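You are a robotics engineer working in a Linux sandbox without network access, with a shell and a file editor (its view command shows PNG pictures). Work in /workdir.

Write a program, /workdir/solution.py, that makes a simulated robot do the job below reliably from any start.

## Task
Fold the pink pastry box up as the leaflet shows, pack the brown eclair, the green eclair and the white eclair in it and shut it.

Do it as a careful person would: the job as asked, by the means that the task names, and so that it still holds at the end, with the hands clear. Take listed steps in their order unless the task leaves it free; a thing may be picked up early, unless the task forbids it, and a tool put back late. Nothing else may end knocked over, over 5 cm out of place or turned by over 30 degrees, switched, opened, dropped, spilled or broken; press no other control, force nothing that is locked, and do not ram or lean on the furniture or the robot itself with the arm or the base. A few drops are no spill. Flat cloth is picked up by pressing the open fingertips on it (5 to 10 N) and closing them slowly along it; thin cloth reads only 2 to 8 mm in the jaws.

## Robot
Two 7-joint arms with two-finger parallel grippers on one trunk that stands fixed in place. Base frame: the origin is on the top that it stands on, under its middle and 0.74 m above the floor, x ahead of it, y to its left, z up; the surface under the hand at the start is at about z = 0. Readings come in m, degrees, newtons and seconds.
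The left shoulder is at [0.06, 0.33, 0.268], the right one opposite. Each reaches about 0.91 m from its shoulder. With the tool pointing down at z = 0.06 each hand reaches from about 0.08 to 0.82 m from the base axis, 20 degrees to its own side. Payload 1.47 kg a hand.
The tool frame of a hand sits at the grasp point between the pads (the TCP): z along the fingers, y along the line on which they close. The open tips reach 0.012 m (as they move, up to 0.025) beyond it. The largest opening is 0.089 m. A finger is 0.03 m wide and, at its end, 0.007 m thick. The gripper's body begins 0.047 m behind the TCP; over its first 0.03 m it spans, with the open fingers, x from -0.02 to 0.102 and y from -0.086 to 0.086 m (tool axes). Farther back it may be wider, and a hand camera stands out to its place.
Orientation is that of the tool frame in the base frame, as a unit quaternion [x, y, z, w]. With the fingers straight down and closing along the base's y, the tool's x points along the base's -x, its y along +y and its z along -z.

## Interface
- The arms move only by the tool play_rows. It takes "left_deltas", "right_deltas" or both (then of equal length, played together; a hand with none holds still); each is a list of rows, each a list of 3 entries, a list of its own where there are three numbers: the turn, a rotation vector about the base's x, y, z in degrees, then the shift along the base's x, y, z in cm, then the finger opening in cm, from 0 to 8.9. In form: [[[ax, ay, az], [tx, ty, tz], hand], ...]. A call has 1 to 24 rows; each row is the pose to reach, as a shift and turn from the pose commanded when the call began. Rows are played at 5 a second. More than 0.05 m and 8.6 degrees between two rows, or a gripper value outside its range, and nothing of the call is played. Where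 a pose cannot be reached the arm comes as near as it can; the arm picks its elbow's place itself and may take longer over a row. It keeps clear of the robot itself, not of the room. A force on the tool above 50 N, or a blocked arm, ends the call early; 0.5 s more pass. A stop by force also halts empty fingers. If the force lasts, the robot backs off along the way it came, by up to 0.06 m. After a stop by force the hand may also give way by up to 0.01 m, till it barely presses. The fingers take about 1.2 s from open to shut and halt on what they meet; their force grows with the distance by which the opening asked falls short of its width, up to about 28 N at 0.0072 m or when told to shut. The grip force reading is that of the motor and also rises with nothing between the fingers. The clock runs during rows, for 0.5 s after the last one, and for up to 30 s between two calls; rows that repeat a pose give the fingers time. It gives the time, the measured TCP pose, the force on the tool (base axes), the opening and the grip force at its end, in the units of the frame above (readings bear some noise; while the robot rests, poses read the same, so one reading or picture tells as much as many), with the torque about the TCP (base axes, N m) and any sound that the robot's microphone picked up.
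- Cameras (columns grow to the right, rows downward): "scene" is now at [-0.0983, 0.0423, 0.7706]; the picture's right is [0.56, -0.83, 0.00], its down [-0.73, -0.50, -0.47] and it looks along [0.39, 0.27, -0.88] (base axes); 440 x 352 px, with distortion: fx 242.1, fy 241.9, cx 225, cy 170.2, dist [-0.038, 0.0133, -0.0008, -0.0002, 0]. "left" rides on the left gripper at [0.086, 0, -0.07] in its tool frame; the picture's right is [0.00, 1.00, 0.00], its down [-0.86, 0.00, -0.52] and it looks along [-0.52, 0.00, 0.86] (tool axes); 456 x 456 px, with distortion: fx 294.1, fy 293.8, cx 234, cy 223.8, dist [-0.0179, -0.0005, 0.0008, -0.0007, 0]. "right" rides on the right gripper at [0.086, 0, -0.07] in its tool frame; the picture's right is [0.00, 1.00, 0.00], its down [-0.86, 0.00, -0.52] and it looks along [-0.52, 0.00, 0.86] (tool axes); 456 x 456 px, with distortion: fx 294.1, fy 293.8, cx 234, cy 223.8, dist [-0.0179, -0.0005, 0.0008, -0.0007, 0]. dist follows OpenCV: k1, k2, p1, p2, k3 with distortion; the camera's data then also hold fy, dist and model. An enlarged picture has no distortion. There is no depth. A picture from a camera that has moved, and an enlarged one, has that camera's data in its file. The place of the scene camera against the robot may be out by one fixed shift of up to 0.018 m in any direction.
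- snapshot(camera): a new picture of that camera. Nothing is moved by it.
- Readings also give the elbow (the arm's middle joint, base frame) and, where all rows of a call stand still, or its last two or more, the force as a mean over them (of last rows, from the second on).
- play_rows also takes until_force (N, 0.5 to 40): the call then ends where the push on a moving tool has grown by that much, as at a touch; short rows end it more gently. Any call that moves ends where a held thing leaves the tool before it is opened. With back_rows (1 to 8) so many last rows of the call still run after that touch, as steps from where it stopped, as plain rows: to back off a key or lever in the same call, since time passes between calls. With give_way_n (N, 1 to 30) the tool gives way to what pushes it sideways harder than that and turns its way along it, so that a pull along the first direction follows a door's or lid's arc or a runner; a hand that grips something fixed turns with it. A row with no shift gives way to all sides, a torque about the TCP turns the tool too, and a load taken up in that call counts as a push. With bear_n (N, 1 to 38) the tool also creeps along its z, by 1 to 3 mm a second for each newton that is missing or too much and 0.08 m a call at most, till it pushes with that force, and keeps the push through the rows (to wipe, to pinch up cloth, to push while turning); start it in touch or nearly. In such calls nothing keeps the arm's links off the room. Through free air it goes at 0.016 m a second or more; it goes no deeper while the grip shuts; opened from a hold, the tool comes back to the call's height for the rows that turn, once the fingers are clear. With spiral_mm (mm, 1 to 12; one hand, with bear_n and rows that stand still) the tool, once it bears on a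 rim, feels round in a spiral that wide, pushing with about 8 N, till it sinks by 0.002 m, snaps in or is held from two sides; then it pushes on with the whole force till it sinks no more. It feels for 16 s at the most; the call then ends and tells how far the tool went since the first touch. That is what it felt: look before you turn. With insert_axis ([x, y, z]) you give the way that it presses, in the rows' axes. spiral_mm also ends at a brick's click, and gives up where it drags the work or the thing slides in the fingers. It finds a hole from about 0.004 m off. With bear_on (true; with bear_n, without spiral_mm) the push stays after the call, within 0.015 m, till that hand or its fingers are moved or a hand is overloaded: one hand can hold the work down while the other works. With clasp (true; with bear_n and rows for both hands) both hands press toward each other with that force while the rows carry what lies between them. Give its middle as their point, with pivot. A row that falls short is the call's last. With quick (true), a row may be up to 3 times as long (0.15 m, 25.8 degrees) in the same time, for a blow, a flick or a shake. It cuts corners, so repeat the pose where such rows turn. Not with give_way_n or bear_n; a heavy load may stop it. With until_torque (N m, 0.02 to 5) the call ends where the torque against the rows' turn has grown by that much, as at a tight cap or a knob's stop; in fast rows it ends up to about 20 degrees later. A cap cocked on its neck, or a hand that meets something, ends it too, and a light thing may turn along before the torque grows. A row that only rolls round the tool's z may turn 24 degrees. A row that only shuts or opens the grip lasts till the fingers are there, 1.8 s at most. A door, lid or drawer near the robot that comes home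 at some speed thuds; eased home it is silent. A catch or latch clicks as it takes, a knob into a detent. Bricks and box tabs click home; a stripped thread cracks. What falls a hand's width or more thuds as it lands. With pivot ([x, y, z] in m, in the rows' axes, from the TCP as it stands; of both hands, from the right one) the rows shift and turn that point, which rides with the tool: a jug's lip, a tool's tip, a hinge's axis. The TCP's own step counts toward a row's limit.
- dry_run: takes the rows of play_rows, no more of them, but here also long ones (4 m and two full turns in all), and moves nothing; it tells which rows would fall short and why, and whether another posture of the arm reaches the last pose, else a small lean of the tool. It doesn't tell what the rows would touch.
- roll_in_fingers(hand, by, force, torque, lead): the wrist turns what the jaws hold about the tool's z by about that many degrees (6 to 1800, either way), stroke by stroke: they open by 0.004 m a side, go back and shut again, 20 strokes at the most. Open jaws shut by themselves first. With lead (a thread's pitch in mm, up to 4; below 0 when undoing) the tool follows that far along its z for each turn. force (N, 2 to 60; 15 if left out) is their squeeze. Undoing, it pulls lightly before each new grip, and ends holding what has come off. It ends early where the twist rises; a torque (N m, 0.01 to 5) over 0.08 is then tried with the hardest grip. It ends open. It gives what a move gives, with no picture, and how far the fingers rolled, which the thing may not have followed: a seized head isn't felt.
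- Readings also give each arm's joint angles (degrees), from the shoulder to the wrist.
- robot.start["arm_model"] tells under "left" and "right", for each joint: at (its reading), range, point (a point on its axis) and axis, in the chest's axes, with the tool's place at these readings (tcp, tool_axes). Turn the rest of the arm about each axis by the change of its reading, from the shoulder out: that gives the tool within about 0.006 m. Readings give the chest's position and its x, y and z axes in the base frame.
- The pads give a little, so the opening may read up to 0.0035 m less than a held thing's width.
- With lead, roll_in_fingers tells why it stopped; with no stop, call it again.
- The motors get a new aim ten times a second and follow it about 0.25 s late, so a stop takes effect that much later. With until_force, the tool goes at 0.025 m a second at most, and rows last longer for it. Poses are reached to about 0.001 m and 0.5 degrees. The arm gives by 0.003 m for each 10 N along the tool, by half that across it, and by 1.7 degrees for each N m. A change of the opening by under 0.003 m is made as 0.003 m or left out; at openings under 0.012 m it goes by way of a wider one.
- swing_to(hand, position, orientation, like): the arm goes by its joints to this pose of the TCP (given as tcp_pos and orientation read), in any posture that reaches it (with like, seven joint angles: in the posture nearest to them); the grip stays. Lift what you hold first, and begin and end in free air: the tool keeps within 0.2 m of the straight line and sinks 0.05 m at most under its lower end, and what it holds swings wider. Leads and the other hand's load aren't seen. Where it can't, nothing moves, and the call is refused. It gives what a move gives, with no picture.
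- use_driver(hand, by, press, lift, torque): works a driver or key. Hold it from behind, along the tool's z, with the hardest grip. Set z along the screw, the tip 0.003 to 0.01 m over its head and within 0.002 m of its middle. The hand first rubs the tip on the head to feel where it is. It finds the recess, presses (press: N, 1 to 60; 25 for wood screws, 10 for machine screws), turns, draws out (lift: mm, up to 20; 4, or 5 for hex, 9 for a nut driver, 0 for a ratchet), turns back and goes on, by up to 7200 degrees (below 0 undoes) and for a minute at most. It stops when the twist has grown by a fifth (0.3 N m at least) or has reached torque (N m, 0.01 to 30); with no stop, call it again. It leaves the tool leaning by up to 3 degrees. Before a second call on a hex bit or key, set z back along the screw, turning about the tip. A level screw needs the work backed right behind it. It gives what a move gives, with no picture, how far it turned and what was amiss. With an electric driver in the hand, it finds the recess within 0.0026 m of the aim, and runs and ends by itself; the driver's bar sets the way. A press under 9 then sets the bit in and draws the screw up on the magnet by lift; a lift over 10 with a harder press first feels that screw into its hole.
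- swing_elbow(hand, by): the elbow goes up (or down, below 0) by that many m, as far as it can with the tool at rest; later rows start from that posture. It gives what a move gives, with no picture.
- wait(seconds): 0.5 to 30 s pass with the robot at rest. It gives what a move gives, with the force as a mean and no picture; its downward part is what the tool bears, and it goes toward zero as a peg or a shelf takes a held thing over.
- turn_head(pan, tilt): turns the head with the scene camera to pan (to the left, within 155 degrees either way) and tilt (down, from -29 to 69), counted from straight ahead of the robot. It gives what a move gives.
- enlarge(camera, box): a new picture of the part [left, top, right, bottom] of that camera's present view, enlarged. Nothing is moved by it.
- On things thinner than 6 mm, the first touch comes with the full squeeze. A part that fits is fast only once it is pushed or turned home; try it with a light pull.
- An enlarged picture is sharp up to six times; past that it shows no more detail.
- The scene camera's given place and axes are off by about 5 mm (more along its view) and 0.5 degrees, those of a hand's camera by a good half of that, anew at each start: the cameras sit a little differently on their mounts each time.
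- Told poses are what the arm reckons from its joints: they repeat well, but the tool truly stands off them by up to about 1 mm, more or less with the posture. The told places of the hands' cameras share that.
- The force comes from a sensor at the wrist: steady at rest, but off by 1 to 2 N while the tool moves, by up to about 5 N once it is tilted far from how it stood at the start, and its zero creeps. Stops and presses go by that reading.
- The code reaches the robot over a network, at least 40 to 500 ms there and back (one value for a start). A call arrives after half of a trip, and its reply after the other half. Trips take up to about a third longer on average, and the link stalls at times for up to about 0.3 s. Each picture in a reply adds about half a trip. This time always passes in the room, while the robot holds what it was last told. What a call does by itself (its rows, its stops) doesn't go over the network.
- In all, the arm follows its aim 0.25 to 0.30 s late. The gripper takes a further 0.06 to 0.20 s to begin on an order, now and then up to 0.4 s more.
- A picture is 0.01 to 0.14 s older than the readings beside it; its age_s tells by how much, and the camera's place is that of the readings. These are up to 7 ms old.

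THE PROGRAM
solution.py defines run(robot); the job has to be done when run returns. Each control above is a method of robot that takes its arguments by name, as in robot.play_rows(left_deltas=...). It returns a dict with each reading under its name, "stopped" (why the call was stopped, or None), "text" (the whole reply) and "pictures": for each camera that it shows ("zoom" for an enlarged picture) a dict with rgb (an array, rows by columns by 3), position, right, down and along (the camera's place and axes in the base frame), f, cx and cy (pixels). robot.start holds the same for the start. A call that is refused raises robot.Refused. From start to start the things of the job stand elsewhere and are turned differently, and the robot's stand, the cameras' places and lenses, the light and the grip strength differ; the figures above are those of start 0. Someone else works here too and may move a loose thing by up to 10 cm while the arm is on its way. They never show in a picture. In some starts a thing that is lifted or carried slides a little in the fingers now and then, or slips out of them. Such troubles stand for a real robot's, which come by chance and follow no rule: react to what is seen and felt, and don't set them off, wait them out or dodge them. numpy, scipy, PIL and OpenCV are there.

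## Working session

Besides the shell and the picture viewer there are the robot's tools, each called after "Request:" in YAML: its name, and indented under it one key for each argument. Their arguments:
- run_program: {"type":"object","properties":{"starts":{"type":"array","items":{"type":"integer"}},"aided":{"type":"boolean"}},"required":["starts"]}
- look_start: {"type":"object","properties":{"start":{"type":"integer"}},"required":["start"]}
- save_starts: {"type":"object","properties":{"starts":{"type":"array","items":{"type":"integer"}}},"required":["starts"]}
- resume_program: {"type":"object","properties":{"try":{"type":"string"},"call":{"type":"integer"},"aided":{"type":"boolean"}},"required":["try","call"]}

Start 0 reads:
time_s: 0.0
left_tcp_pos: [0.3822, 0.546, 0.3427]
left_orientation: [0.0, 1.0, 0.0, 0.0]
left_force: [0.0, 0.0, 0.0]
left_wrist_torque: [0.0, 0.0, 0.0]
left_finger_gap: 0.0889
left_finger_force: 0.0
left_joint angles: [-40.3, -17.7, 5.4, 116.1, 1.7, 81.5, 144.6]
left_elbow: [0.0329, 0.301, 0.5631]
right_tcp_pos: [0.4617, 0.0292, 0.2843]
right_orientation: [-0.001, 1.0, 0.0, 0.0]
right_force: [0.0, 0.0, 0.0]
right_wrist_torque: [0.0, 0.0, 0.0]
right_finger_gap: 0.0889
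right_finger_force: 0.1
right_joint angles: [34.5, 12.1, 8.3, 92.9, -1.8, 75.2, -137.0]
right_elbow: [0.1479, -0.26, 0.544]
chest position: [-0.0, -0.0, 0.2678]
chest axes: [[1.0, 0.0, 0.0], [0.0, 1.0, 0.0], [0.0, 0.0, 1.0]]
head pan, tilt: [34.4, 61.7]
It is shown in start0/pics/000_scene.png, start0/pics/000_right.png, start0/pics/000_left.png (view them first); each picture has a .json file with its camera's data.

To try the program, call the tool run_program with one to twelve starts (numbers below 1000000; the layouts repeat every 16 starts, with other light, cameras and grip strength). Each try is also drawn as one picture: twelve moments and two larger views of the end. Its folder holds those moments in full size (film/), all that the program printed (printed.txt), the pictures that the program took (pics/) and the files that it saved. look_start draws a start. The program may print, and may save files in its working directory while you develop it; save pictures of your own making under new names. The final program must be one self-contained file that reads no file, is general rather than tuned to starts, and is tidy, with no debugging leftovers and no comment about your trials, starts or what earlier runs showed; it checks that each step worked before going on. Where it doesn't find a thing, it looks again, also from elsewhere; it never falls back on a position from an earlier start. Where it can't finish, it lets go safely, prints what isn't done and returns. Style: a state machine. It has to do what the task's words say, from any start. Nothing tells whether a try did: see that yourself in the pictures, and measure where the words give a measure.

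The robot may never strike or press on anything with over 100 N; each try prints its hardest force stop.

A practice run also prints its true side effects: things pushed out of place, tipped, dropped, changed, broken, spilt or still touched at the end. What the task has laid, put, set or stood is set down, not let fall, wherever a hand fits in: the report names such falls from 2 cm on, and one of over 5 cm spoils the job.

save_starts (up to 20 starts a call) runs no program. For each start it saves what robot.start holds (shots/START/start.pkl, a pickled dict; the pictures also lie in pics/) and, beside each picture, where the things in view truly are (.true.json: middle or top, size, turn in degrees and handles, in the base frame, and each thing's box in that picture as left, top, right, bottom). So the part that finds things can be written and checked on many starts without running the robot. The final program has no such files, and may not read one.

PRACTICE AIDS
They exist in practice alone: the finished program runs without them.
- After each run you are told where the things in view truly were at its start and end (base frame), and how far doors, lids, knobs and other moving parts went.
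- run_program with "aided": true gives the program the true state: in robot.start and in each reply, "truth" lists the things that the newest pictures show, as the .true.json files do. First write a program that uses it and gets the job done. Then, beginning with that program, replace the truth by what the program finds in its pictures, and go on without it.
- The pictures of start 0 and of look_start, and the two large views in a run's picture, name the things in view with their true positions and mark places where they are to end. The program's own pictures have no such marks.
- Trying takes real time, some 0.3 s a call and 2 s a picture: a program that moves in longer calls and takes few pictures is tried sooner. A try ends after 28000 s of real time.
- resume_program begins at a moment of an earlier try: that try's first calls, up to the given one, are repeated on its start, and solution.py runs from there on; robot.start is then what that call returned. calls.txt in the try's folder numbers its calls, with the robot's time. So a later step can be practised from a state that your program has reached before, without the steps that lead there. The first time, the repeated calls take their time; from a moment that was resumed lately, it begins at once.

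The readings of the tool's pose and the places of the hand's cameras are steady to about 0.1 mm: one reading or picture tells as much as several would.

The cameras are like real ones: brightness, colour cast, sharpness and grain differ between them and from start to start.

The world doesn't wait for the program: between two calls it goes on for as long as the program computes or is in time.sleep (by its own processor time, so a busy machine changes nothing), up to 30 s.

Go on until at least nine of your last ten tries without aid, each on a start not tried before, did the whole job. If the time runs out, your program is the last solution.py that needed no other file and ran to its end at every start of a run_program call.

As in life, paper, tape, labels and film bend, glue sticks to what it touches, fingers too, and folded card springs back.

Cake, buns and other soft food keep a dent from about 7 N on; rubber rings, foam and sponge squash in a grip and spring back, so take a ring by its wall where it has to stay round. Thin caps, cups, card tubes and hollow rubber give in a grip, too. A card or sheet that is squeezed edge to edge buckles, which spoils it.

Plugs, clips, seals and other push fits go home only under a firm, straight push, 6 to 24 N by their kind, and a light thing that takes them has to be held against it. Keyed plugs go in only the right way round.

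```bash
cd /workdir; ls -laR . | head -50; cat start0/pics/*.json; nproc; free -g; python3 -V; pip list 2>/dev/null
```

```text
.:
total 16
drwxr-xr-x  4 agent agent 4096 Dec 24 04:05 .
drwxr-xr-x 22 root  root  4096 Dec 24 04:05 ..
drwxr-xr-x  2 agent agent 4096 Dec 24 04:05 pics
drwxr-xr-x  3 agent agent 4096 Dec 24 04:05 start0

./pics:
total 8
drwxr-xr-x 2 agent agent 4096 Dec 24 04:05 .
drwxr-xr-x 4 agent agent 4096 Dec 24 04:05 ..

./start0:
total 12
drwxr-xr-x 3 agent agent 4096 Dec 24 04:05 .
drwxr-xr-x 4 agent agent 4096 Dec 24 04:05 ..
drwxr-xr-x 2 agent agent 4096 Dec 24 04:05 pics

./start0/pics:
total 776
drwxr-xr-x 2 agent agent   4096 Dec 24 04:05 .
drwxr-xr-x 3 agent agent   4096 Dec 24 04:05 ..
-rw-r--r-- 1 agent agent    274 Jan  1  1970 000_left.json
-rw-r--r-- 1 agent agent 275235 Jan  1  1970 000_left.png
-rw-r--r-- 1 agent agent    272 Jan  1  1970 000_right.json
-rw-r--r-- 1 agent agent 249466 Jan  1  1970 000_right.png
-rw-r--r-- 1 agent agent    278 Jan  1  1970 000_scene.json
-rw-r--r-- 1 agent agent 243431 Jan  1  1970 000_scene.png
{"position": [0.2957, 0.5463, 0.4135], "right": [0.0008, 1.0, 0.0016], "down": [0.8567, -0.0016, 0.5159], "along": [0.5159, 0.001, -0.8567], "f": 294.1, "cx": 234.0, "cy": 223.8, "fy": 293.8, "dist": [-0.0179, -0.0005, 0.0008, -0.0007, 0], "model": "radial", "age_s": 0.035}{"position": [0.3759, 0.0291, 0.3538], "right": [0.0004, 1.0, 0.0012], "down": [0.857, -0.001, 0.5153], "along": [0.5153, 0.0009, -0.857], "f": 294.1, "cx": 234.0, "cy": 223.8, "fy": 293.8, "dist": [-0.0179, -0.0005, 0.0008, -0.0007, 0], "model": "radial", "age_s": 0.026}{"position": [-0.0983, 0.0423, 0.7706], "right": [0.5647, -0.8253, 0.0], "down": [-0.7269, -0.4974, -0.4735], "along": [0.3908, 0.2674, -0.8808], "f": 242.1, "cx": 225.0, "cy": 170.2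, "fy": 241.9, "dist": [-0.038, 0.0133, -0.0008, -0.0002, 0], "model": "radial", "age_s": 0.034}2
               total        used        free      shared  buff/cache   available
Mem:               3           0           3           0           0           3
Swap:              0           0           0
Python 3.13.15
```

View /workdir/start0/pics/000_scene.png

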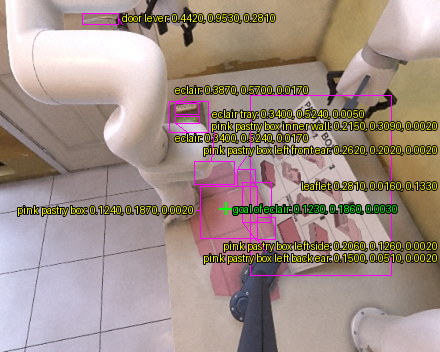

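View /workdir/start0/pics/000_right.png

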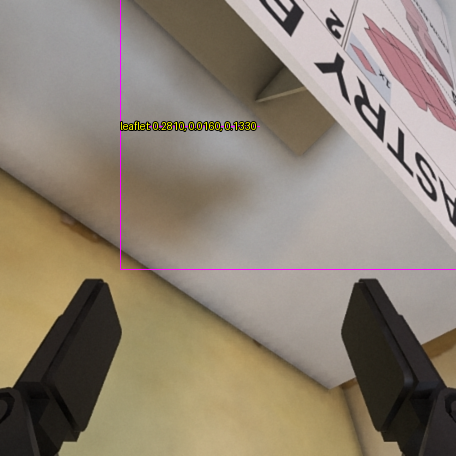

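View /workdir/start0/pics/000_left.png

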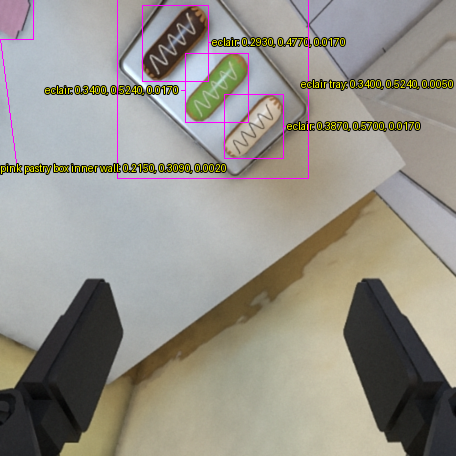

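Request:
save_starts:
  starts: [0,1,2,3,4,5,6,7,8,9,10,11,12,13,14,15]

```text
shots/0: start.pkl, pics/000_scene.true.json, pics/000_right.true.json, pics/000_left.true.json
shots/1: start.pkl, pics/000_scene.true.json, pics/000_right.true.json, pics/000_left.true.json
shots/2: start.pkl, pics/000_scene.true.json, pics/000_right.true.json, pics/000_left.true.json
shots/3: start.pkl, pics/000_scene.true.json, pics/000_right.true.json, pics/000_left.true.json
shots/4: start.pkl, pics/000_scene.true.json, pics/000_right.true.json, pics/000_left.true.json
shots/5: start.pkl, pics/000_scene.true.json, pics/000_right.true.json, pics/000_left.true.json
shots/6: start.pkl, pics/000_scene.true.json, pics/000_right.true.json, pics/000_left.true.json
shots/7: start.pkl, pics/000_scene.true.json, pics/000_right.true.json, pics/000_left.true.json
shots/8: start.pkl, pics/000_scene.true.json, pics/000_right.true.json, pics/000_left.true.json
start 9: the simulator could not run this start; take another
shots/10: start.pkl, pics/000_scene.true.json, pics/000_right.true.json, pics/000_left.true.json
shots/11: start.pkl, pics/000_scene.true.json, pics/000_right.true.json, pics/000_left.true.json
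shots/12: start.pkl, pics/000_scene.true.json, pics/000_right.true.json, pics/000_left.true.json
shots/13: start.pkl, pics/000_scene.true.json, pics/000_right.true.json, pics/000_left.true.json
shots/14: start.pkl, pics/000_scene.true.json, pics/000_right.true.json, pics/000_left.true.json
start 15: the simulator could not run this start; take another
```

```bash
cd /workdir; ls shots/0 shots/0/pics; cat shots/0/pics/000_scene.true.json; echo; python3 -c "
import pickle
d=pickle.load(open('shots/0/start.pkl','rb'))
for k,v in d.items():
    if k=='pictures':
        for c,p in v.items(): print(c,{a:(b if a!='rgb' else b.shape) for a,b in p.items()})
    else: print(k,v)
"
python3 -c "import cv2,scipy,numpy;print(cv2.__version__,scipy.__version__,numpy.__version__)"; python3 -c "import mujoco"; python3 -c "import matplotlib"; which gcc g++
```

```text
shots/0:
pics
start.pkl

shots/0/pics:
000_left.json
000_left.png
000_left.true.json
000_right.json
000_right.png
000_right.true.json
000_scene.json
000_scene.png
000_scene.true.json
{"time_s": 0.0, "things": [{"name": "pink pastry box", "centre": [0.124, 0.187, 0.002], "size": [0.153, 0.138, 0.003], "yaw": 143.0, "tilt": 0, "foot_top_z": [0.0, 0.003], "box": [200, 186, 257, 238]}, {"name": "eclair", "centre": [0.293, 0.477, 0.017], "size": [0.034, 0.096, 0.026], "yaw": 42.0, "tilt": 0, "foot_top_z": [0.004, 0.03]}, {"name": "pink pastry box inside", "top": [0.123, 0.186, 0.003], "size": [0.126, 0.101], "yaw": 143.0}, {"name": "eclair", "centre": [0.34, 0.524, 0.017], "size": [0.034, 0.096, 0.026], "yaw": 45.0, "tilt": 0, "foot_top_z": [0.004, 0.03], "box": [175, 116, 199, 123]}, {"name": "eclair", "centre": [0.387, 0.57, 0.017], "size": [0.034, 0.096, 0.026], "yaw": 48.0, "tilt": 0, "foot_top_z": [0.004, 0.03], "box": [175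, 103, 198, 114]}, {"name": "leaflet", "centre": [0.281, 0.016, 0.133], "size": [0.42, 0.193, 0.265], "yaw": -132.0, "tilt": 0, "foot_top_z": [0.0, 0.265], "box": [250, 95, 391, 275]}, {"name": "eclair tray", "centre": [0.34, 0.524, 0.005], "size": [0.21, 0.14, 0.01], "yaw": 45.0, "tilt": 0, "foot_top_z": [0.0, 0.01], "box": [169, 101, 208, 132]}, {"name": "pink pastry box left front ear", "centre": [0.262, 0.202, 0.002], "handles": [[0.268, 0.227, 0.002]], "moves": "turns", "axis": [0.8, -0.6, 0.0], "pivot": [0.246, 0.178, 0.002], "now": -0.0, "shut_open": [90.0, 0.0], "box": [237, 169, 255, 186]}, {"name": "pink pastry box left side", "centre": [0.206, 0.126, 0.002], "moves": "turns", "axis": [-0.6, -0.8, 0.0], "pivot": [0.185, 0.141, 0.002], "now": -0.0, "shut_open": [90.0, 0.0], "box": [242, 182, 271, 222]}, {"name": "door lever", "centre": [0.442, 0.953, 0.281], "handles": [[0.365, 0.919, 0.282]], "moves": "turns", "axis": [-0.71, -0.71, 0.0], "pivot": [0.455, 0.911, 0.28], "now": -0.0, "shut_open": [0.0, 40.0], "box": [82, 13, 118, 24]}, {"name": "pink pastry box left back ear", "centre": [0.15, 0.051, 0.002], "handles": [[0.128, 0.039, 0.002]], "moves": "turns", "axis": [-0.8, 0.6, 0.0], "pivot": [0.167, 0.073, 0.002], "now": 0.0, "shut_open": [90.0, 0.0], "box": [257, 217, 275, 239]}, {"name": "pink pastry box inner wall", "centre": [0.215, 0.309, 0.002], "handles": [[0.225, 0.323, 0.002]], "moves": "turns", "axis": [0.8, -0.6, 0.0], "pivot": [0.2, 0.289, 0.002], "now": 0.0, "shut_open": [90.0, 0.0], "box": [194, 161, 234, 184]}]}
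stopped None
text time_s: 0.0
left_tcp_pos: [0.3822, 0.546, 0.3427]
left_orientation: [0.0, 1.0, 0.0, 0.0]
left_force: [0.0, 0.0, 0.0]
left_wrist_torque: [0.0, 0.0, 0.0]
left_finger_gap: 0.0889
left_finger_force: 0.0
left_joint angles: [-40.3, -17.7, 5.4, 116.1, 1.7, 81.5, 144.6]
left_elbow: [0.0329, 0.301, 0.5631]
right_tcp_pos: [0.4617, 0.0292, 0.2843]
right_orientation: [-0.001, 1.0, 0.0, 0.0]
right_force: [0.0, 0.0, 0.0]
right_wrist_torque: [0.0, 0.0, 0.0]
right_finger_gap: 0.0889
right_finger_force: 0.1
right_joint angles: [34.5, 12.1, 8.3, 92.9, -1.8, 75.2, -137.0]
right_elbow: [0.1479, -0.26, 0.544]
chest position: [-0.0, -0.0, 0.2678]
chest axes: [[1.0, 0.0, 0.0], [0.0, 1.0, 0.0], [0.0, 0.0, 1.0]]
head pan, tilt: [34.4, 61.7]
time_s 0.0
left_tcp_pos [0.3822, 0.546, 0.3427]
left_orientation [0.0, 1.0, 0.0, 0.0]
left_force [0.0, 0.0, 0.0]
left_wrist_torque [0.0, 0.0, 0.0]
left_finger_gap 0.0889
left_finger_force 0.0
left_joint angles [-40.3, -17.7, 5.4, 116.1, 1.7, 81.5, 144.6]
left_elbow [0.0329, 0.301, 0.5631]
right_tcp_pos [0.4617, 0.0292, 0.2843]
right_orientation [-0.001, 1.0, 0.0, 0.0]
right_force [0.0, 0.0, 0.0]
right_wrist_torque [0.0, 0.0, 0.0]
right_finger_gap 0.0889
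right_finger_force 0.1
right_joint angles [34.5, 12.1, 8.3, 92.9, -1.8, 75.2, -137.0]
right_elbow [0.1479, -0.26, 0.544]
chest position [-0.0, -0.0, 0.2678]
chest axes [[1.0, 0.0, 0.0], [0.0, 1.0, 0.0], [0.0, 0.0, 1.0]]
head pan, tilt [34.4, 61.7]
scene {'position': array([-0.0983,  0.0423,  0.7706]), 'right': array([ 0.5647, -0.8253,  0.    ]), 'down': array([-0.7269, -0.4974, -0.4735]), 'along': array([ 0.3908,  0.2674, -0.8808]), 'f': 242.1, 'cx': 225.0, 'cy': 170.2, 'fy': 241.9, 'dist': array([-0.038 ,  0.0133, -0.0008, -0.0002,  0.    ]), 'model': 'radial', 'age_s': 0.034, 'rgb': (352, 440, 3)}
right {'position': array([0.3759, 0.0291, 0.3538]), 'right': array([4.0e-04, 1.0e+00, 1.2e-03]), 'down': array([ 0.857 , -0.001 ,  0.5153]), 'along': array([ 0.5153,  0.0009, -0.857 ]), 'f': 294.1, 'cx': 234.0, 'cy': 223.8, 'fy': 293.8, 'dist': array([-0.0179, -0.0005,  0.0008, -0.0007,  0.    ]), 'model': 'radial', 'age_s': 0.026, 'rgb': (456, 456, 3)}
left {'position': array([0.2957, 0.5463, 0.4135]), 'right': array([8.0e-04, 1.0e+00, 1.6e-03]), 'down': array([ 0.8567, -0.0016,  0.5159]), 'along': array([ 0.5159,  0.001 , -0.8567]), 'f': 294.1, 'cx': 234.0, 'cy': 223.8, 'fy': 293.8, 'dist': array([-0.0179, -0.0005,  0.0008, -0.0007,  0.    ]), 'model': 'radial', 'age_s': 0.035, 'rgb': (456, 456, 3)}
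arm_model {'left': {'at': [-40.33, -17.7, 5.42, 116.07, 1.66, 81.54, 144.62], 'range': [[-175.0, 175.0], [-116.0, 118.0], [-175.0, 175.0], [-3.0, 181.0], [-175.0, 175.0], [-95.0, 178.0], [-175.0, 175.0]], 'point': [[0.06, 0.33, 0.0], [0.06, 0.33, 0.0], [-0.0079, 0.2723, 0.2792], [0.0332, 0.3008, 0.2951], [0.3199, 0.5018, 0.3214], [0.3199, 0.5018, 0.3214], [0.3819, 0.5459, 0.2245]], 'axis': [[0.0, 0.0, -1.0], [-0.6472, 0.7623, 0.0], [0.2318, 0.1968, -0.9526], [-0.5757, 0.8172, 0.0287], [-0.8062, -0.5731, 0.1467], [-0.5794, 0.815, 0.0], [-0.0003, -0.0002, 1.0]], 'slides': [False, False, False, False, False, False, False], 'tcp': [0.382, 0.5459, 0.0747], 'tool_axes': [[-1.0, -0.0004, -0.0003], [-0.0004, 1.0, 0.0002], [0.0003, 0.0002, -1.0]]}, 'right': {'at': [34.48, 12.05, 8.25, 92.87, -1.77, 75.22, -137.05], 'range': [[-175.0, 175.0], [-116.0, 118.0], [-175.0, 175.0], [-3.0, 181.0], [-175.0, 175.0], [-95.0, 178.0], [-175.0, 175.0]], 'point': [[0.06, -0.33, 0.0], [0.06, -0.33, 0.0], [0.1104, -0.2954, 0.2866], [0.148, -0.2604, 0.2757], [0.4063, -0.0227, 0.2632], [0.4063, -0.0227, 0.2632], [0.4618, 0.0291, 0.1661]], 'axis': [[0.0, 0.0, 1.0], [-0.5662, 0.8243, 0.0], [0.1721, 0.1182, 0.978], [-0.6761, 0.7362, 0.03], [0.7069, 0.6595, -0.2554], [-0.6822, 0.7312, 0.0001], [-0.0002, -0.0001, -1.0]], 'slides': [False, False, False, False, False, False, False], 'tcp': [0.4618, 0.0291, 0.0163], 'tool_axes': [[-1.0, -0.001, 0.0002], [-0.001, 1.0, -0.0001], [-0.0002, -0.0001, -1.0]]}}
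4.12.0 1.16.1 2.3.5Traceback (most recent call last):
  File "<string>", line 1, in <module>
    import matplotlib
ModuleNotFoundError: No module named 'matplotlib'
which: no gcc in (/usr/local/sbin:/usr/local/bin:/usr/sbin:/usr/bin:/sbin:/bin)
which: no g++ in (/usr/local/sbin:/usr/local/bin:/usr/sbin:/usr/bin:/sbin:/bin)
```

```bash
cd /workdir; mkdir -p view; python3 -c "
import pickle,numpy as np,cv2,os
ims=[]
for s in range(16):
    p=f'shots/{s}/start.pkl'
    if not os.path.exists(p): 
        ims.append(np.zeros((352,440,3),np.uint8));continue
    d=pickle.load(open(p,'rb'))
    im=np.ascontiguousarray(d['pictures']['scene']['rgb'][:,:,::-1]);cv2.putText(im,str(s),(5,25),0,1,(0,0,255),2)
    ims.append(im)
    print(s,d['left_tcp_pos'],d['right_tcp_pos'],d['head pan, tilt'],d['chest position'],d['pictures']['scene']['position'])
cv2.imwrite('view/all.png',np.vstack([np.hstack(ims[i*4:i*4+4]) for i in range(4)]))
"
```

```text
0 [0.3822, 0.546, 0.3427] [0.4617, 0.0292, 0.2843] [34.4, 61.7] [-0.0, -0.0, 0.2678] [-0.0983  0.0423  0.7706]
1 [0.4571, -0.0718, 0.2527] [0.0684, -0.7306, 0.307] [-47.6, 63.2] [-0.0002, 0.0001, 0.2677] [-0.1111 -0.0536  0.7687]
2 [0.3734, 0.5209, 0.3426] [0.5331, 0.035, 0.236] [31.3, 61.2] [-0.0, -0.0, 0.268] [-0.0955  0.0393  0.7712]
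3 [0.3878, -0.0559, 0.3072] [0.0682, -0.7302, 0.2893] [-44.2, 64.3] [0.0001, 0.0001, 0.268] [-0.1092 -0.0495  0.7673]
4 [0.0688, 0.7304, 0.269] [0.3864, 0.0627, 0.34] [40.6, 64.8] [-0.0, 0.0, 0.2681] [-0.1067  0.0457  0.7667]
5 [0.462, -0.0227, 0.3215] [0.0689, -0.7305, 0.3106] [-55.7, 64.5] [0.0, 0.0001, 0.268] [-0.1202 -0.0584  0.7671]
6 [0.3651, 0.5267, 0.3129] [0.3905, 0.0297, 0.2907] [42.9, 54.2] [0.0, 0.0001, 0.2682] [-0.0974  0.0583  0.7811]
7 [0.4302, 0.1699, 0.2785] [0.4226, -0.1886, 0.2568] [-7.3, 69.6] [0.0002, -0.0001, 0.2678] [-0.0982 -0.0079  0.7612]
8 [0.4429, 0.4632, 0.2405] [0.4613, 0.0373, 0.3394] [41.7, 68.8] [0.0002, -0.0001, 0.2682] [-0.1124  0.0425  0.7621]
10 [0.0686, 0.7305, 0.3426] [0.3851, 0.0716, 0.3249] [56.8, 58.0] [0.0001, 0.0001, 0.2679] [-0.1159  0.0673  0.7757]
11 [0.3862, 0.5113, 0.3081] [0.4618, 0.0314, 0.2912] [35.8, 58.1] [0.0001, 0.0001, 0.2679] [-0.095   0.0469  0.7756]
12 [0.4545, -0.0877, 0.2826] [0.0688, -0.7306, 0.2342] [-41.4, 66.9] [0.0001, -0.0001, 0.268] [-0.1099 -0.0441  0.7642]
13 [0.186, 0.7101, 0.3199] [0.3885, 0.0497, 0.2683] [29.4, 60.9] [0.0, 0.0001, 0.2678] [-0.0936  0.0373  0.7717]
14 [0.3382, 0.4131, 0.3412] [0.3891, 0.0431, 0.2808] [24.2, 62.7] [-0.0, 0.0001, 0.2679] [-0.0931  0.03    0.7693]
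```

View /workdir/view/all.png

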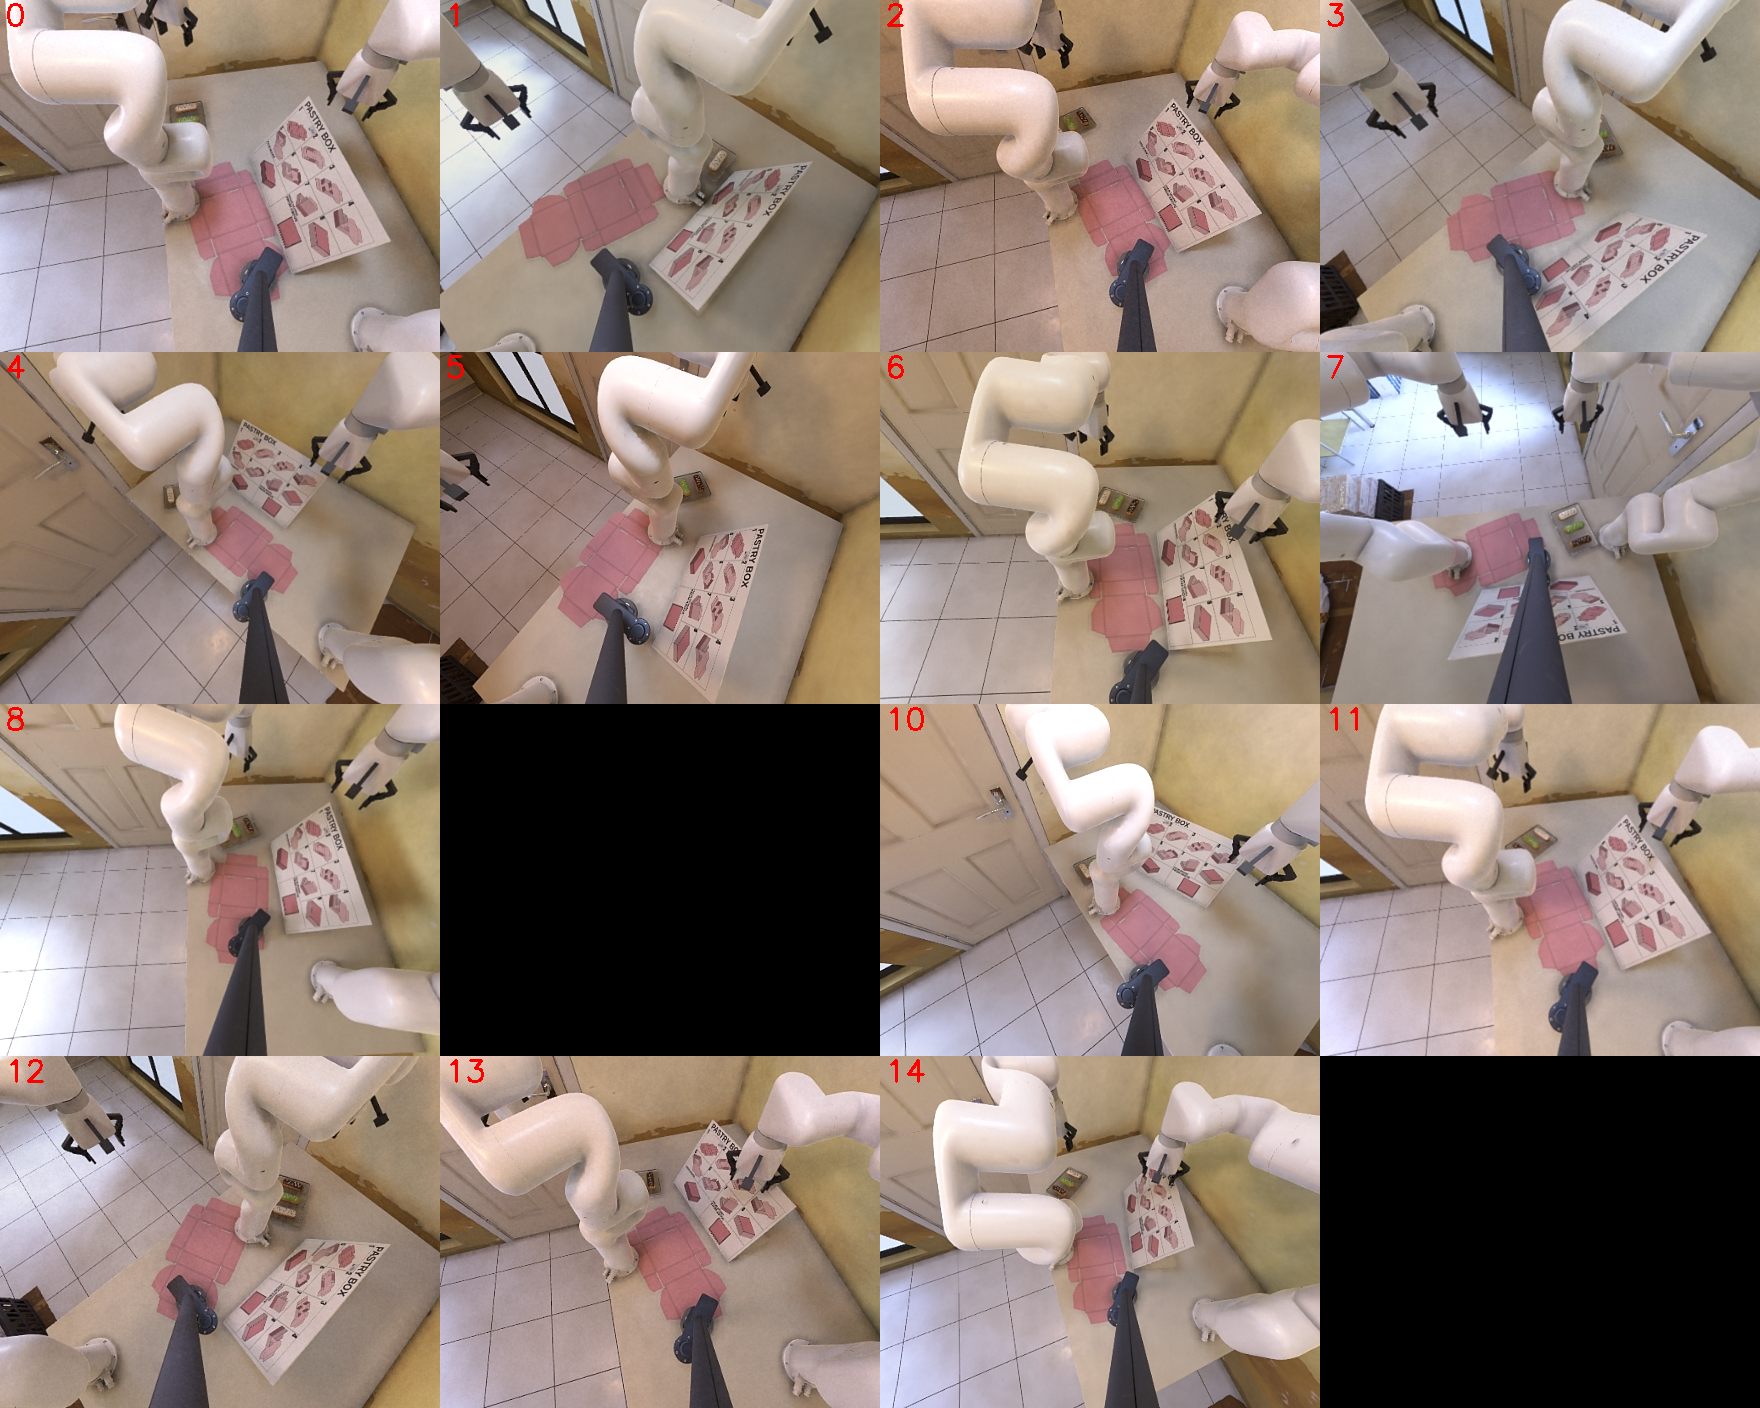

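```bash
cd /workdir; python3 -c "
import json,glob,os
for s in range(16):
    if not os.path.exists(f'shots/{s}'): continue
    seen={}
    for f in glob.glob(f'shots/{s}/pics/*.true.json'):
        for t in json.load(open(f))['things']:
            t.pop('box',None)
            seen[json.dumps(t)]=t
    print('==',s)
    for t in sorted(seen.values(),key=lambda t:t['name']):
        if s in (1,3) or t['name'] in ('pink pastry box','eclair','leaflet','eclair tray','pink pastry box inside') or not t['name'].startswith('pink'): print('  ',{k:v for k,v in t.items() if k not in('tilt',)})
"; python3 -c "
import importlib.metadata as m
print([(d.metadata['Name'],d.version) for d in m.distributions()])"
```

```text
== 0
   {'name': 'door lever', 'centre': [0.442, 0.953, 0.281], 'handles': [[0.365, 0.919, 0.282]], 'moves': 'turns', 'axis': [-0.71, -0.71, 0.0], 'pivot': [0.455, 0.911, 0.28], 'now': -0.0, 'shut_open': [0.0, 40.0]}
   {'name': 'eclair', 'centre': [0.293, 0.477, 0.017], 'size': [0.034, 0.096, 0.026], 'yaw': 42.0, 'foot_top_z': [0.004, 0.03]}
   {'name': 'eclair', 'centre': [0.34, 0.524, 0.017], 'size': [0.034, 0.096, 0.026], 'yaw': 45.0, 'foot_top_z': [0.004, 0.03]}
   {'name': 'eclair', 'centre': [0.387, 0.57, 0.017], 'size': [0.034, 0.096, 0.026], 'yaw': 48.0, 'foot_top_z': [0.004, 0.03]}
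   {'name': 'eclair tray', 'centre': [0.34, 0.524, 0.005], 'size': [0.21, 0.14, 0.01], 'yaw': 45.0, 'foot_top_z': [0.0, 0.01]}
   {'name': 'leaflet', 'centre': [0.281, 0.016, 0.133], 'size': [0.42, 0.193, 0.265], 'yaw': -132.0, 'foot_top_z': [0.0, 0.265]}
   {'name': 'pink pastry box', 'centre': [0.124, 0.187, 0.002], 'size': [0.153, 0.138, 0.003], 'yaw': 143.0, 'foot_top_z': [0.0, 0.003]}
   {'name': 'pink pastry box inside', 'top': [0.123, 0.186, 0.003], 'size': [0.126, 0.101], 'yaw': 143.0}
== 1
   {'name': 'eclair', 'centre': [0.161, -0.476, 0.017], 'size': [0.034, 0.096, 0.026], 'yaw': -180.0, 'foot_top_z': [0.004, 0.03]}
   {'name': 'eclair', 'centre': [0.095, -0.48, 0.017], 'size': [0.034, 0.096, 0.026], 'yaw': -177.0, 'foot_top_z': [0.004, 0.03]}
   {'name': 'eclair', 'centre': [0.029, -0.484, 0.017], 'size': [0.034, 0.096, 0.026], 'yaw': -174.0, 'foot_top_z': [0.004, 0.03]}
   {'name': 'eclair tray', 'centre': [0.095, -0.48, 0.005], 'size': [0.21, 0.14, 0.01], 'yaw': -177.0, 'foot_top_z': [0.0, 0.01]}
   {'name': 'pink pastry box', 'centre': [0.204, -0.129, 0.002], 'size': [0.153, 0.138, 0.003], 'yaw': -20.0, 'foot_top_z': [0.0, 0.003]}
   {'name': 'pink pastry box back wall', 'centre': [0.236, -0.04, 0.002], 'moves': 'turns', 'axis': [0.94, -0.34, 0.0], 'pivot': [0.228, -0.064, 0.002], 'now': -0.0, 'shut_open': [90.0, 0.0]}
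   {'name': 'pink pastry box front wall', 'centre': [0.172, -0.219, 0.002], 'moves': 'turns', 'axis': [-0.94, 0.34, 0.0], 'pivot': [0.181, -0.195, 0.002], 'now': -0.0, 'shut_open': [90.0, 0.0]}
   {'name': 'pink pastry box inside', 'top': [0.205, -0.128, 0.003], 'size': [0.126, 0.101], 'yaw': -20.0}
   {'name': 'pink pastry box left back ear', 'centre': [0.14, -0.006, 0.002], 'handles': [[0.157, 0.011, 0.002]], 'moves': 'turns', 'axis': [0.94, -0.34, 0.0], 'pivot': [0.13, -0.033, 0.002], 'now': 0.0, 'shut_open': [90.0, 0.0]}
   {'name': 'pink pastry box left lid wing', 'centre': [0.182, 0.078, 0.002], 'handles': [[0.171, 0.094, 0.002]], 'moves': 'turns', 'axis': [0.34, 0.94, 0.0], 'pivot': [0.199, 0.068, 0.002], 'now': 0.0, 'shut_open': [90.0, 0.0]}
   {'name': 'pink pastry box lid', 'centre': [0.267, 0.044, 0.002], 'moves': 'turns', 'axis': [0.94, -0.34, 0.0], 'pivot': [0.245, -0.016, 0.002], 'now': 0.0, 'shut_open': [90.0, 0.0]}
   {'name': 'pink pastry box lid flap', 'centre': [0.296, 0.124, 0.002], 'handles': [[0.3, 0.137, 0.002]], 'moves': 'turns', 'axis': [0.94, -0.34, 0.0], 'pivot': [0.288, 0.104, 0.002], 'now': 0.0, 'shut_open': [90.0, 0.0]}
   {'name': 'pink pastry box right back ear', 'centre': [0.332, -0.075, 0.002], 'handles': [[0.336, -0.053, 0.002]], 'moves': 'turns', 'axis': [0.94, -0.34, 0.0], 'pivot': [0.323, -0.102, 0.002], 'now': 0.0, 'shut_open': [90.0, 0.0]}
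   {'name': 'pink pastry box right front ear', 'centre': [0.268, -0.253, 0.002], 'handles': [[0.257, -0.273, 0.002]], 'moves': 'turns', 'axis': [-0.94, 0.34, 0.0], 'pivot': [0.279, -0.226, 0.002], 'now': -0.0, 'shut_open': [90.0, 0.0]}
   {'name': 'pink pastry box right lid wing', 'centre': [0.354, 0.016, 0.002], 'handles': [[0.373, 0.022, 0.002]], 'moves': 'turns', 'axis': [-0.34, -0.94, 0.0], 'pivot': [0.335, 0.02, 0.002], 'now': 0.0, 'shut_open': [90.0, 0.0]}
   {'name': 'pink pastry box right side', 'centre': [0.301, -0.164, 0.002], 'moves': 'turns', 'axis': [-0.34, -0.94, 0.0], 'pivot': [0.276, -0.155, 0.002], 'now': -0.0, 'shut_open': [90.0, 0.0]}
== 2
   {'name': 'eclair', 'centre': [0.442, 0.492, 0.017], 'size': [0.034, 0.096, 0.026], 'yaw': 150.0, 'foot_top_z': [0.004, 0.03]}
   {'name': 'eclair', 'centre': [0.383, 0.522, 0.017], 'size': [0.034, 0.096, 0.026], 'yaw': 153.0, 'foot_top_z': [0.004, 0.03]}
   {'name': 'eclair', 'centre': [0.325, 0.552, 0.017], 'size': [0.034, 0.096, 0.026], 'yaw': 156.0, 'foot_top_z': [0.004, 0.03]}
   {'name': 'eclair tray', 'centre': [0.383, 0.522, 0.005], 'size': [0.21, 0.14, 0.01], 'yaw': 153.0, 'foot_top_z': [0.0, 0.01]}
   {'name': 'leaflet', 'centre': [0.321, 0.001, 0.133], 'size': [0.42, 0.193, 0.265], 'yaw': -127.0, 'foot_top_z': [0.0, 0.265]}
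   {'name': 'pink pastry box', 'centre': [0.163, 0.171, 0.002], 'size': [0.153, 0.138, 0.003], 'yaw': 147.0, 'foot_top_z': [0.0, 0.003]}
   {'name': 'pink pastry box inside', 'top': [0.162, 0.17, 0.003], 'size': [0.126, 0.101], 'yaw': 147.0}
== 3
   {'name': 'eclair', 'centre': [0.06, -0.521, 0.017], 'size': [0.034, 0.096, 0.026], 'yaw': -31.0, 'foot_top_z': [0.004, 0.03]}
   {'name': 'eclair', 'centre': [0.119, -0.551, 0.017], 'size': [0.034, 0.096, 0.026], 'yaw': -28.0, 'foot_top_z': [0.004, 0.03]}
   {'name': 'eclair', 'centre': [0.178, -0.581, 0.017], 'size': [0.034, 0.096, 0.026], 'yaw': -24.0, 'foot_top_z': [0.004, 0.03]}
   {'name': 'eclair tray', 'centre': [0.119, -0.551, 0.005], 'size': [0.21, 0.14, 0.01], 'yaw': -28.0, 'foot_top_z': [0.0, 0.01]}
   {'name': 'pink pastry box', 'centre': [0.087, -0.156, 0.002], 'size': [0.153, 0.138, 0.003], 'yaw': -27.0, 'foot_top_z': [0.0, 0.003]}
   {'name': 'pink pastry box back wall', 'centre': [0.13, -0.072, 0.002], 'moves': 'turns', 'axis': [0.89, -0.45, 0.0], 'pivot': [0.118, -0.095, 0.002], 'now': -0.0, 'shut_open': [90.0, 0.0]}
   {'name': 'pink pastry box inside', 'top': [0.088, -0.155, 0.003], 'size': [0.126, 0.101], 'yaw': -27.0}
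   {'name': 'pink pastry box left lid wing', 'centre': [0.09, 0.052, 0.002], 'handles': [[0.081, 0.07, 0.002]], 'moves': 'turns', 'axis': [0.45, 0.89, 0.0], 'pivot': [0.106, 0.041, 0.002], 'now': 0.0, 'shut_open': [90.0, 0.0]}
   {'name': 'pink pastry box lid', 'centre': [0.17, 0.008, 0.002], 'moves': 'turns', 'axis': [0.89, -0.45, 0.0], 'pivot': [0.141, -0.049, 0.002], 'now': 0.0, 'shut_open': [90.0, 0.0]}
   {'name': 'pink pastry box lid flap', 'centre': [0.208, 0.084, 0.002], 'handles': [[0.214, 0.096, 0.002]], 'moves': 'turns', 'axis': [0.89, -0.45, 0.0], 'pivot': [0.198, 0.065, 0.002], 'now': 0.0, 'shut_open': [90.0, 0.0]}
   {'name': 'pink pastry box right back ear', 'centre': [0.221, -0.118, 0.002], 'handles': [[0.227, -0.097, 0.002]], 'moves': 'turns', 'axis': [0.89, -0.45, 0.0], 'pivot': [0.208, -0.144, 0.002], 'now': 0.0, 'shut_open': [90.0, 0.0]}
   {'name': 'pink pastry box right lid wing', 'centre': [0.253, -0.03, 0.002], 'handles': [[0.272, -0.026, 0.002]], 'moves': 'turns', 'axis': [-0.45, -0.89, 0.0], 'pivot': [0.234, -0.024, 0.002], 'now': 0.0, 'shut_open': [90.0, 0.0]}
   {'name': 'pink pastry box right side', 'centre': [0.178, -0.202, 0.002], 'moves': 'turns', 'axis': [-0.45, -0.89, 0.0], 'pivot': [0.155, -0.191, 0.002], 'now': -0.0, 'shut_open': [90.0, 0.0]}
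== 4
   {'name': 'door lever', 'centre': [-0.161, 0.886, 0.281], 'handles': [[-0.192, 0.808, 0.282]], 'moves': 'turns', 'axis': [0.0, -1.0, 0.0], 'pivot': [-0.122, 0.866, 0.28], 'now': -0.0, 'shut_open': [0.0, 40.0]}
   {'name': 'eclair', 'centre': [0.2, 0.502, 0.017], 'size': [0.034, 0.096, 0.026], 'yaw': 139.0, 'foot_top_z': [0.004, 0.03]}
   {'name': 'eclair', 'centre': [0.148, 0.542, 0.017], 'size': [0.034, 0.096, 0.026], 'yaw': 142.0, 'foot_top_z': [0.004, 0.03]}
   {'name': 'eclair', 'centre': [0.096, 0.583, 0.017], 'size': [0.034, 0.096, 0.026], 'yaw': 145.0, 'foot_top_z': [0.004, 0.03]}
   {'name': 'eclair tray', 'centre': [0.148, 0.542, 0.005], 'size': [0.21, 0.14, 0.01], 'yaw': 142.0, 'foot_top_z': [0.0, 0.01]}
   {'name': 'leaflet', 'centre': [0.426, 0.26, 0.133], 'size': [0.42, 0.193, 0.265], 'yaw': -93.0, 'foot_top_z': [0.0, 0.265]}
   {'name': 'pink pastry box', 'centre': [0.137, 0.196, 0.002], 'size': [0.153, 0.138, 0.003], 'yaw': 179.0, 'foot_top_z': [0.0, 0.003]}
   {'name': 'pink pastry box inside', 'top': [0.136, 0.195, 0.003], 'size': [0.126, 0.101], 'yaw': 179.0}
== 5
   {'name': 'eclair', 'centre': [0.056, -0.6, 0.017], 'size': [0.034, 0.096, 0.026], 'yaw': 48.0, 'foot_top_z': [0.004, 0.03]}
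   {'name': 'eclair', 'centre': [0.098, -0.549, 0.017], 'size': [0.034, 0.096, 0.026], 'yaw': 51.0, 'foot_top_z': [0.004, 0.03]}
   {'name': 'eclair', 'centre': [0.139, -0.498, 0.017], 'size': [0.034, 0.096, 0.026], 'yaw': 54.0, 'foot_top_z': [0.004, 0.03]}
   {'name': 'eclair tray', 'centre': [0.098, -0.549, 0.005], 'size': [0.21, 0.14, 0.01], 'yaw': 51.0, 'foot_top_z': [0.0, 0.01]}
   {'name': 'pink pastry box', 'centre': [0.147, -0.176, 0.002], 'size': [0.153, 0.138, 0.003], 'yaw': 0.0, 'foot_top_z': [0.0, 0.003]}
   {'name': 'pink pastry box inside', 'top': [0.147, -0.174, 0.003], 'size': [0.126, 0.101], 'yaw': 0.0}
== 6
   {'name': 'eclair', 'centre': [0.453, 0.391, 0.017], 'size': [0.034, 0.096, 0.026], 'yaw': 106.0, 'foot_top_z': [0.004, 0.03]}
   {'name': 'eclair', 'centre': [0.432, 0.453, 0.017], 'size': [0.034, 0.096, 0.026], 'yaw': 109.0, 'foot_top_z': [0.004, 0.03]}
   {'name': 'eclair', 'centre': [0.411, 0.516, 0.017], 'size': [0.034, 0.096, 0.026], 'yaw': 112.0, 'foot_top_z': [0.004, 0.03]}
   {'name': 'eclair tray', 'centre': [0.432, 0.453, 0.005], 'size': [0.21, 0.14, 0.01], 'yaw': 109.0, 'foot_top_z': [0.0, 0.01]}
   {'name': 'leaflet', 'centre': [0.324, 0.03, 0.133], 'size': [0.42, 0.193, 0.265], 'yaw': -140.0, 'foot_top_z': [0.0, 0.265]}
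   {'name': 'pink pastry box', 'centre': [0.221, 0.262, 0.002], 'size': [0.153, 0.138, 0.003], 'yaw': 137.0, 'foot_top_z': [0.0, 0.003]}
   {'name': 'pink pastry box inside', 'top': [0.22, 0.261, 0.003], 'size': [0.126, 0.101], 'yaw': 137.0}
== 7
   {'name': 'door lever', 'centre': [0.361, -0.586, 0.281], 'handles': [[0.392, -0.508, 0.282]], 'moves': 'turns', 'axis': [0.0, 1.0, 0.0], 'pivot': [0.322, -0.566, 0.28], 'now': -0.0, 'shut_open': [0.0, 40.0]}
   {'name': 'eclair', 'centre': [0.058, -0.185, 0.017], 'size': [0.034, 0.096, 0.026], 'yaw': 12.0, 'foot_top_z': [0.004, 0.03]}
   {'name': 'eclair', 'centre': [0.121, -0.168, 0.017], 'size': [0.034, 0.096, 0.026], 'yaw': 15.0, 'foot_top_z': [0.004, 0.03]}
   {'name': 'eclair', 'centre': [0.185, -0.151, 0.017], 'size': [0.034, 0.096, 0.026], 'yaw': 18.0, 'foot_top_z': [0.004, 0.03]}
   {'name': 'eclair tray', 'centre': [0.121, -0.168, 0.005], 'size': [0.21, 0.14, 0.01], 'yaw': 15.0, 'foot_top_z': [0.0, 0.01]}
   {'name': 'pink pastry box', 'centre': [0.076, 0.149, 0.002], 'size': [0.153, 0.138, 0.003], 'yaw': 16.0, 'foot_top_z': [0.0, 0.003]}
   {'name': 'pink pastry box inside', 'top': [0.076, 0.151, 0.003], 'size': [0.126, 0.101], 'yaw': 16.0}
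== 8
   {'name': 'eclair', 'centre': [0.378, 0.317, 0.017], 'size': [0.034, 0.096, 0.026], 'yaw': 152.0, 'foot_top_z': [0.004, 0.03]}
   {'name': 'eclair', 'centre': [0.318, 0.345, 0.017], 'size': [0.034, 0.096, 0.026], 'yaw': 155.0, 'foot_top_z': [0.004, 0.03]}
   {'name': 'eclair tray', 'centre': [0.318, 0.345, 0.005], 'size': [0.21, 0.14, 0.01], 'yaw': 155.0, 'foot_top_z': [0.0, 0.01]}
   {'name': 'leaflet', 'centre': [0.303, -0.037, 0.133], 'size': [0.42, 0.193, 0.265], 'yaw': -134.0, 'foot_top_z': [0.0, 0.265]}
   {'name': 'pink pastry box', 'centre': [0.098, 0.137, 0.002], 'size': [0.153, 0.138, 0.003], 'yaw': 126.0, 'foot_top_z': [0.0, 0.003]}
   {'name': 'pink pastry box inside', 'top': [0.097, 0.136, 0.003], 'size': [0.126, 0.101], 'yaw': 126.0}
== 10
   {'name': 'door lever', 'centre': [-0.161, 0.886, 0.281], 'handles': [[-0.192, 0.808, 0.282]], 'moves': 'turns', 'axis': [0.0, -1.0, 0.0], 'pivot': [-0.122, 0.866, 0.28], 'now': -0.0, 'shut_open': [0.0, 40.0]}
   {'name': 'eclair', 'centre': [0.194, 0.508, 0.017], 'size': [0.034, 0.096, 0.026], 'yaw': 173.0, 'foot_top_z': [0.004, 0.03]}
   {'name': 'eclair', 'centre': [0.128, 0.513, 0.017], 'size': [0.034, 0.096, 0.026], 'yaw': 176.0, 'foot_top_z': [0.004, 0.03]}
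   {'name': 'eclair', 'centre': [0.062, 0.518, 0.017], 'size': [0.034, 0.096, 0.026], 'yaw': 179.0, 'foot_top_z': [0.004, 0.03]}
   {'name': 'eclair tray', 'centre': [0.128, 0.513, 0.005], 'size': [0.21, 0.14, 0.01], 'yaw': 176.0, 'foot_top_z': [0.0, 0.01]}
   {'name': 'leaflet', 'centre': [0.427, 0.29, 0.133], 'size': [0.42, 0.193, 0.265], 'yaw': -69.0, 'foot_top_z': [0.0, 0.265]}
   {'name': 'pink pastry box', 'centre': [0.123, 0.168, 0.002], 'size': [0.153, 0.138, 0.003], 'yaw': -171.0, 'foot_top_z': [0.0, 0.003]}
   {'name': 'pink pastry box inside', 'top': [0.124, 0.166, 0.003], 'size': [0.126, 0.101], 'yaw': -171.0}
== 11
   {'name': 'eclair', 'centre': [0.329, 0.484, 0.017], 'size': [0.034, 0.096, 0.026], 'yaw': -14.0, 'foot_top_z': [0.004, 0.03]}
   {'name': 'eclair', 'centre': [0.394, 0.472, 0.017], 'size': [0.034, 0.096, 0.026], 'yaw': -11.0, 'foot_top_z': [0.004, 0.03]}
   {'name': 'eclair', 'centre': [0.459, 0.46, 0.017], 'size': [0.034, 0.096, 0.026], 'yaw': -8.0, 'foot_top_z': [0.004, 0.03]}
   {'name': 'eclair tray', 'centre': [0.394, 0.472, 0.005], 'size': [0.21, 0.14, 0.01], 'yaw': -11.0, 'foot_top_z': [0.0, 0.01]}
   {'name': 'leaflet', 'centre': [0.346, 0.014, 0.133], 'size': [0.42, 0.193, 0.265], 'yaw': -127.0, 'foot_top_z': [0.0, 0.265]}
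   {'name': 'pink pastry box', 'centre': [0.221, 0.239, 0.002], 'size': [0.153, 0.138, 0.003], 'yaw': 145.0, 'foot_top_z': [0.0, 0.003]}
   {'name': 'pink pastry box inside', 'top': [0.22, 0.237, 0.003], 'size': [0.126, 0.101], 'yaw': 145.0}
== 12
   {'name': 'eclair', 'centre': [0.082, -0.585, 0.017], 'size': [0.034, 0.096, 0.026], 'yaw': 114.0, 'foot_top_z': [0.004, 0.03]}
   {'name': 'eclair', 'centre': [0.051, -0.526, 0.017], 'size': [0.034, 0.096, 0.026], 'yaw': 117.0, 'foot_top_z': [0.004, 0.03]}
   {'name': 'eclair', 'centre': [0.021, -0.468, 0.017], 'size': [0.034, 0.096, 0.026], 'yaw': 120.0, 'foot_top_z': [0.004, 0.03]}
   {'name': 'eclair tray', 'centre': [0.051, -0.526, 0.005], 'size': [0.21, 0.14, 0.01], 'yaw': 117.0, 'foot_top_z': [0.0, 0.01]}
   {'name': 'pink pastry box', 'centre': [0.128, -0.177, 0.002], 'size': [0.153, 0.138, 0.003], 'yaw': 25.0, 'foot_top_z': [0.0, 0.003]}
   {'name': 'pink pastry box inside', 'top': [0.127, -0.175, 0.003], 'size': [0.126, 0.101], 'yaw': 25.0}
== 13
   {'name': 'door lever', 'centre': [0.442, 0.953, 0.281], 'handles': [[0.365, 0.919, 0.282]], 'moves': 'turns', 'axis': [-0.71, -0.71, 0.0], 'pivot': [0.455, 0.911, 0.28], 'now': -0.0, 'shut_open': [0.0, 40.0]}
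   {'name': 'eclair', 'centre': [0.423, 0.427, 0.017], 'size': [0.034, 0.096, 0.026], 'yaw': 126.0, 'foot_top_z': [0.004, 0.03]}
   {'name': 'eclair', 'centre': [0.382, 0.478, 0.017], 'size': [0.034, 0.096, 0.026], 'yaw': 129.0, 'foot_top_z': [0.004, 0.03]}
   {'name': 'eclair', 'centre': [0.341, 0.53, 0.017], 'size': [0.034, 0.096, 0.026], 'yaw': 132.0, 'foot_top_z': [0.004, 0.03]}
   {'name': 'leaflet', 'centre': [0.438, 0.11, 0.133], 'size': [0.42, 0.193, 0.265], 'yaw': -123.0, 'foot_top_z': [0.0, 0.265]}
   {'name': 'pink pastry box', 'centre': [0.186, 0.207, 0.002], 'size': [0.153, 0.138, 0.003], 'yaw': 146.0, 'foot_top_z': [0.0, 0.003]}
   {'name': 'pink pastry box inside', 'top': [0.185, 0.206, 0.003], 'size': [0.126, 0.101], 'yaw': 146.0}
== 14
   {'name': 'eclair', 'centre': [0.35, 0.5, 0.017], 'size': [0.034, 0.096, 0.026], 'yaw': -11.0, 'foot_top_z': [0.004, 0.03]}
   {'name': 'eclair', 'centre': [0.415, 0.49, 0.017], 'size': [0.034, 0.096, 0.026], 'yaw': -8.0, 'foot_top_z': [0.004, 0.03]}
   {'name': 'eclair', 'centre': [0.48, 0.481, 0.017], 'size': [0.034, 0.096, 0.026], 'yaw': -5.0, 'foot_top_z': [0.004, 0.03]}
   {'name': 'eclair tray', 'centre': [0.415, 0.49, 0.005], 'size': [0.21, 0.14, 0.01], 'yaw': -8.0, 'foot_top_z': [0.0, 0.01]}
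   {'name': 'leaflet', 'centre': [0.345, 0.009, 0.133], 'size': [0.42, 0.193, 0.265], 'yaw': -154.0, 'foot_top_z': [0.0, 0.265]}
   {'name': 'pink pastry box', 'centre': [0.127, 0.189, 0.002], 'size': [0.153, 0.138, 0.003], 'yaw': 124.0, 'foot_top_z': [0.0, 0.003]}
   {'name': 'pink pastry box inside', 'top': [0.125, 0.188, 0.003], 'size': [0.126, 0.101], 'yaw': 124.0}
[('opencv-python-headless', '4.12.0.88'), ('PyOpenGL', '3.1.10'), ('scipy', '1.16.1'), ('pillow', '12.3.0'), ('fsspec', '2024.12.0'), ('numpy', '2.3.5'), ('absl-py', '2.2.2'), ('glfw', '2.10.0'), ('mujoco', '3.10.0'), ('etils', '1.12.0'), ('typing_extensions', '4.15.0'), ('importlib_resources', '6.4.4'), ('zipp', '3.21.0')]
```

```bash
cd /workdir; cat > solution.py <<'E'
import json
def run(robot):
    print(json.dumps(robot.start.get('truth')))
    print([a for a in dir(robot) if not a.startswith('_')])
    for box in ([245,90,395,280],[250,90,340,180],[250,150,340,240],[300,150,390,240],[270,190,360,280],[180,150,290,260],[190,155,260,225]):
        r=robot.enlarge(camera='scene',box=box)
    print(r['text'])
E
```

```text
(no output)
```

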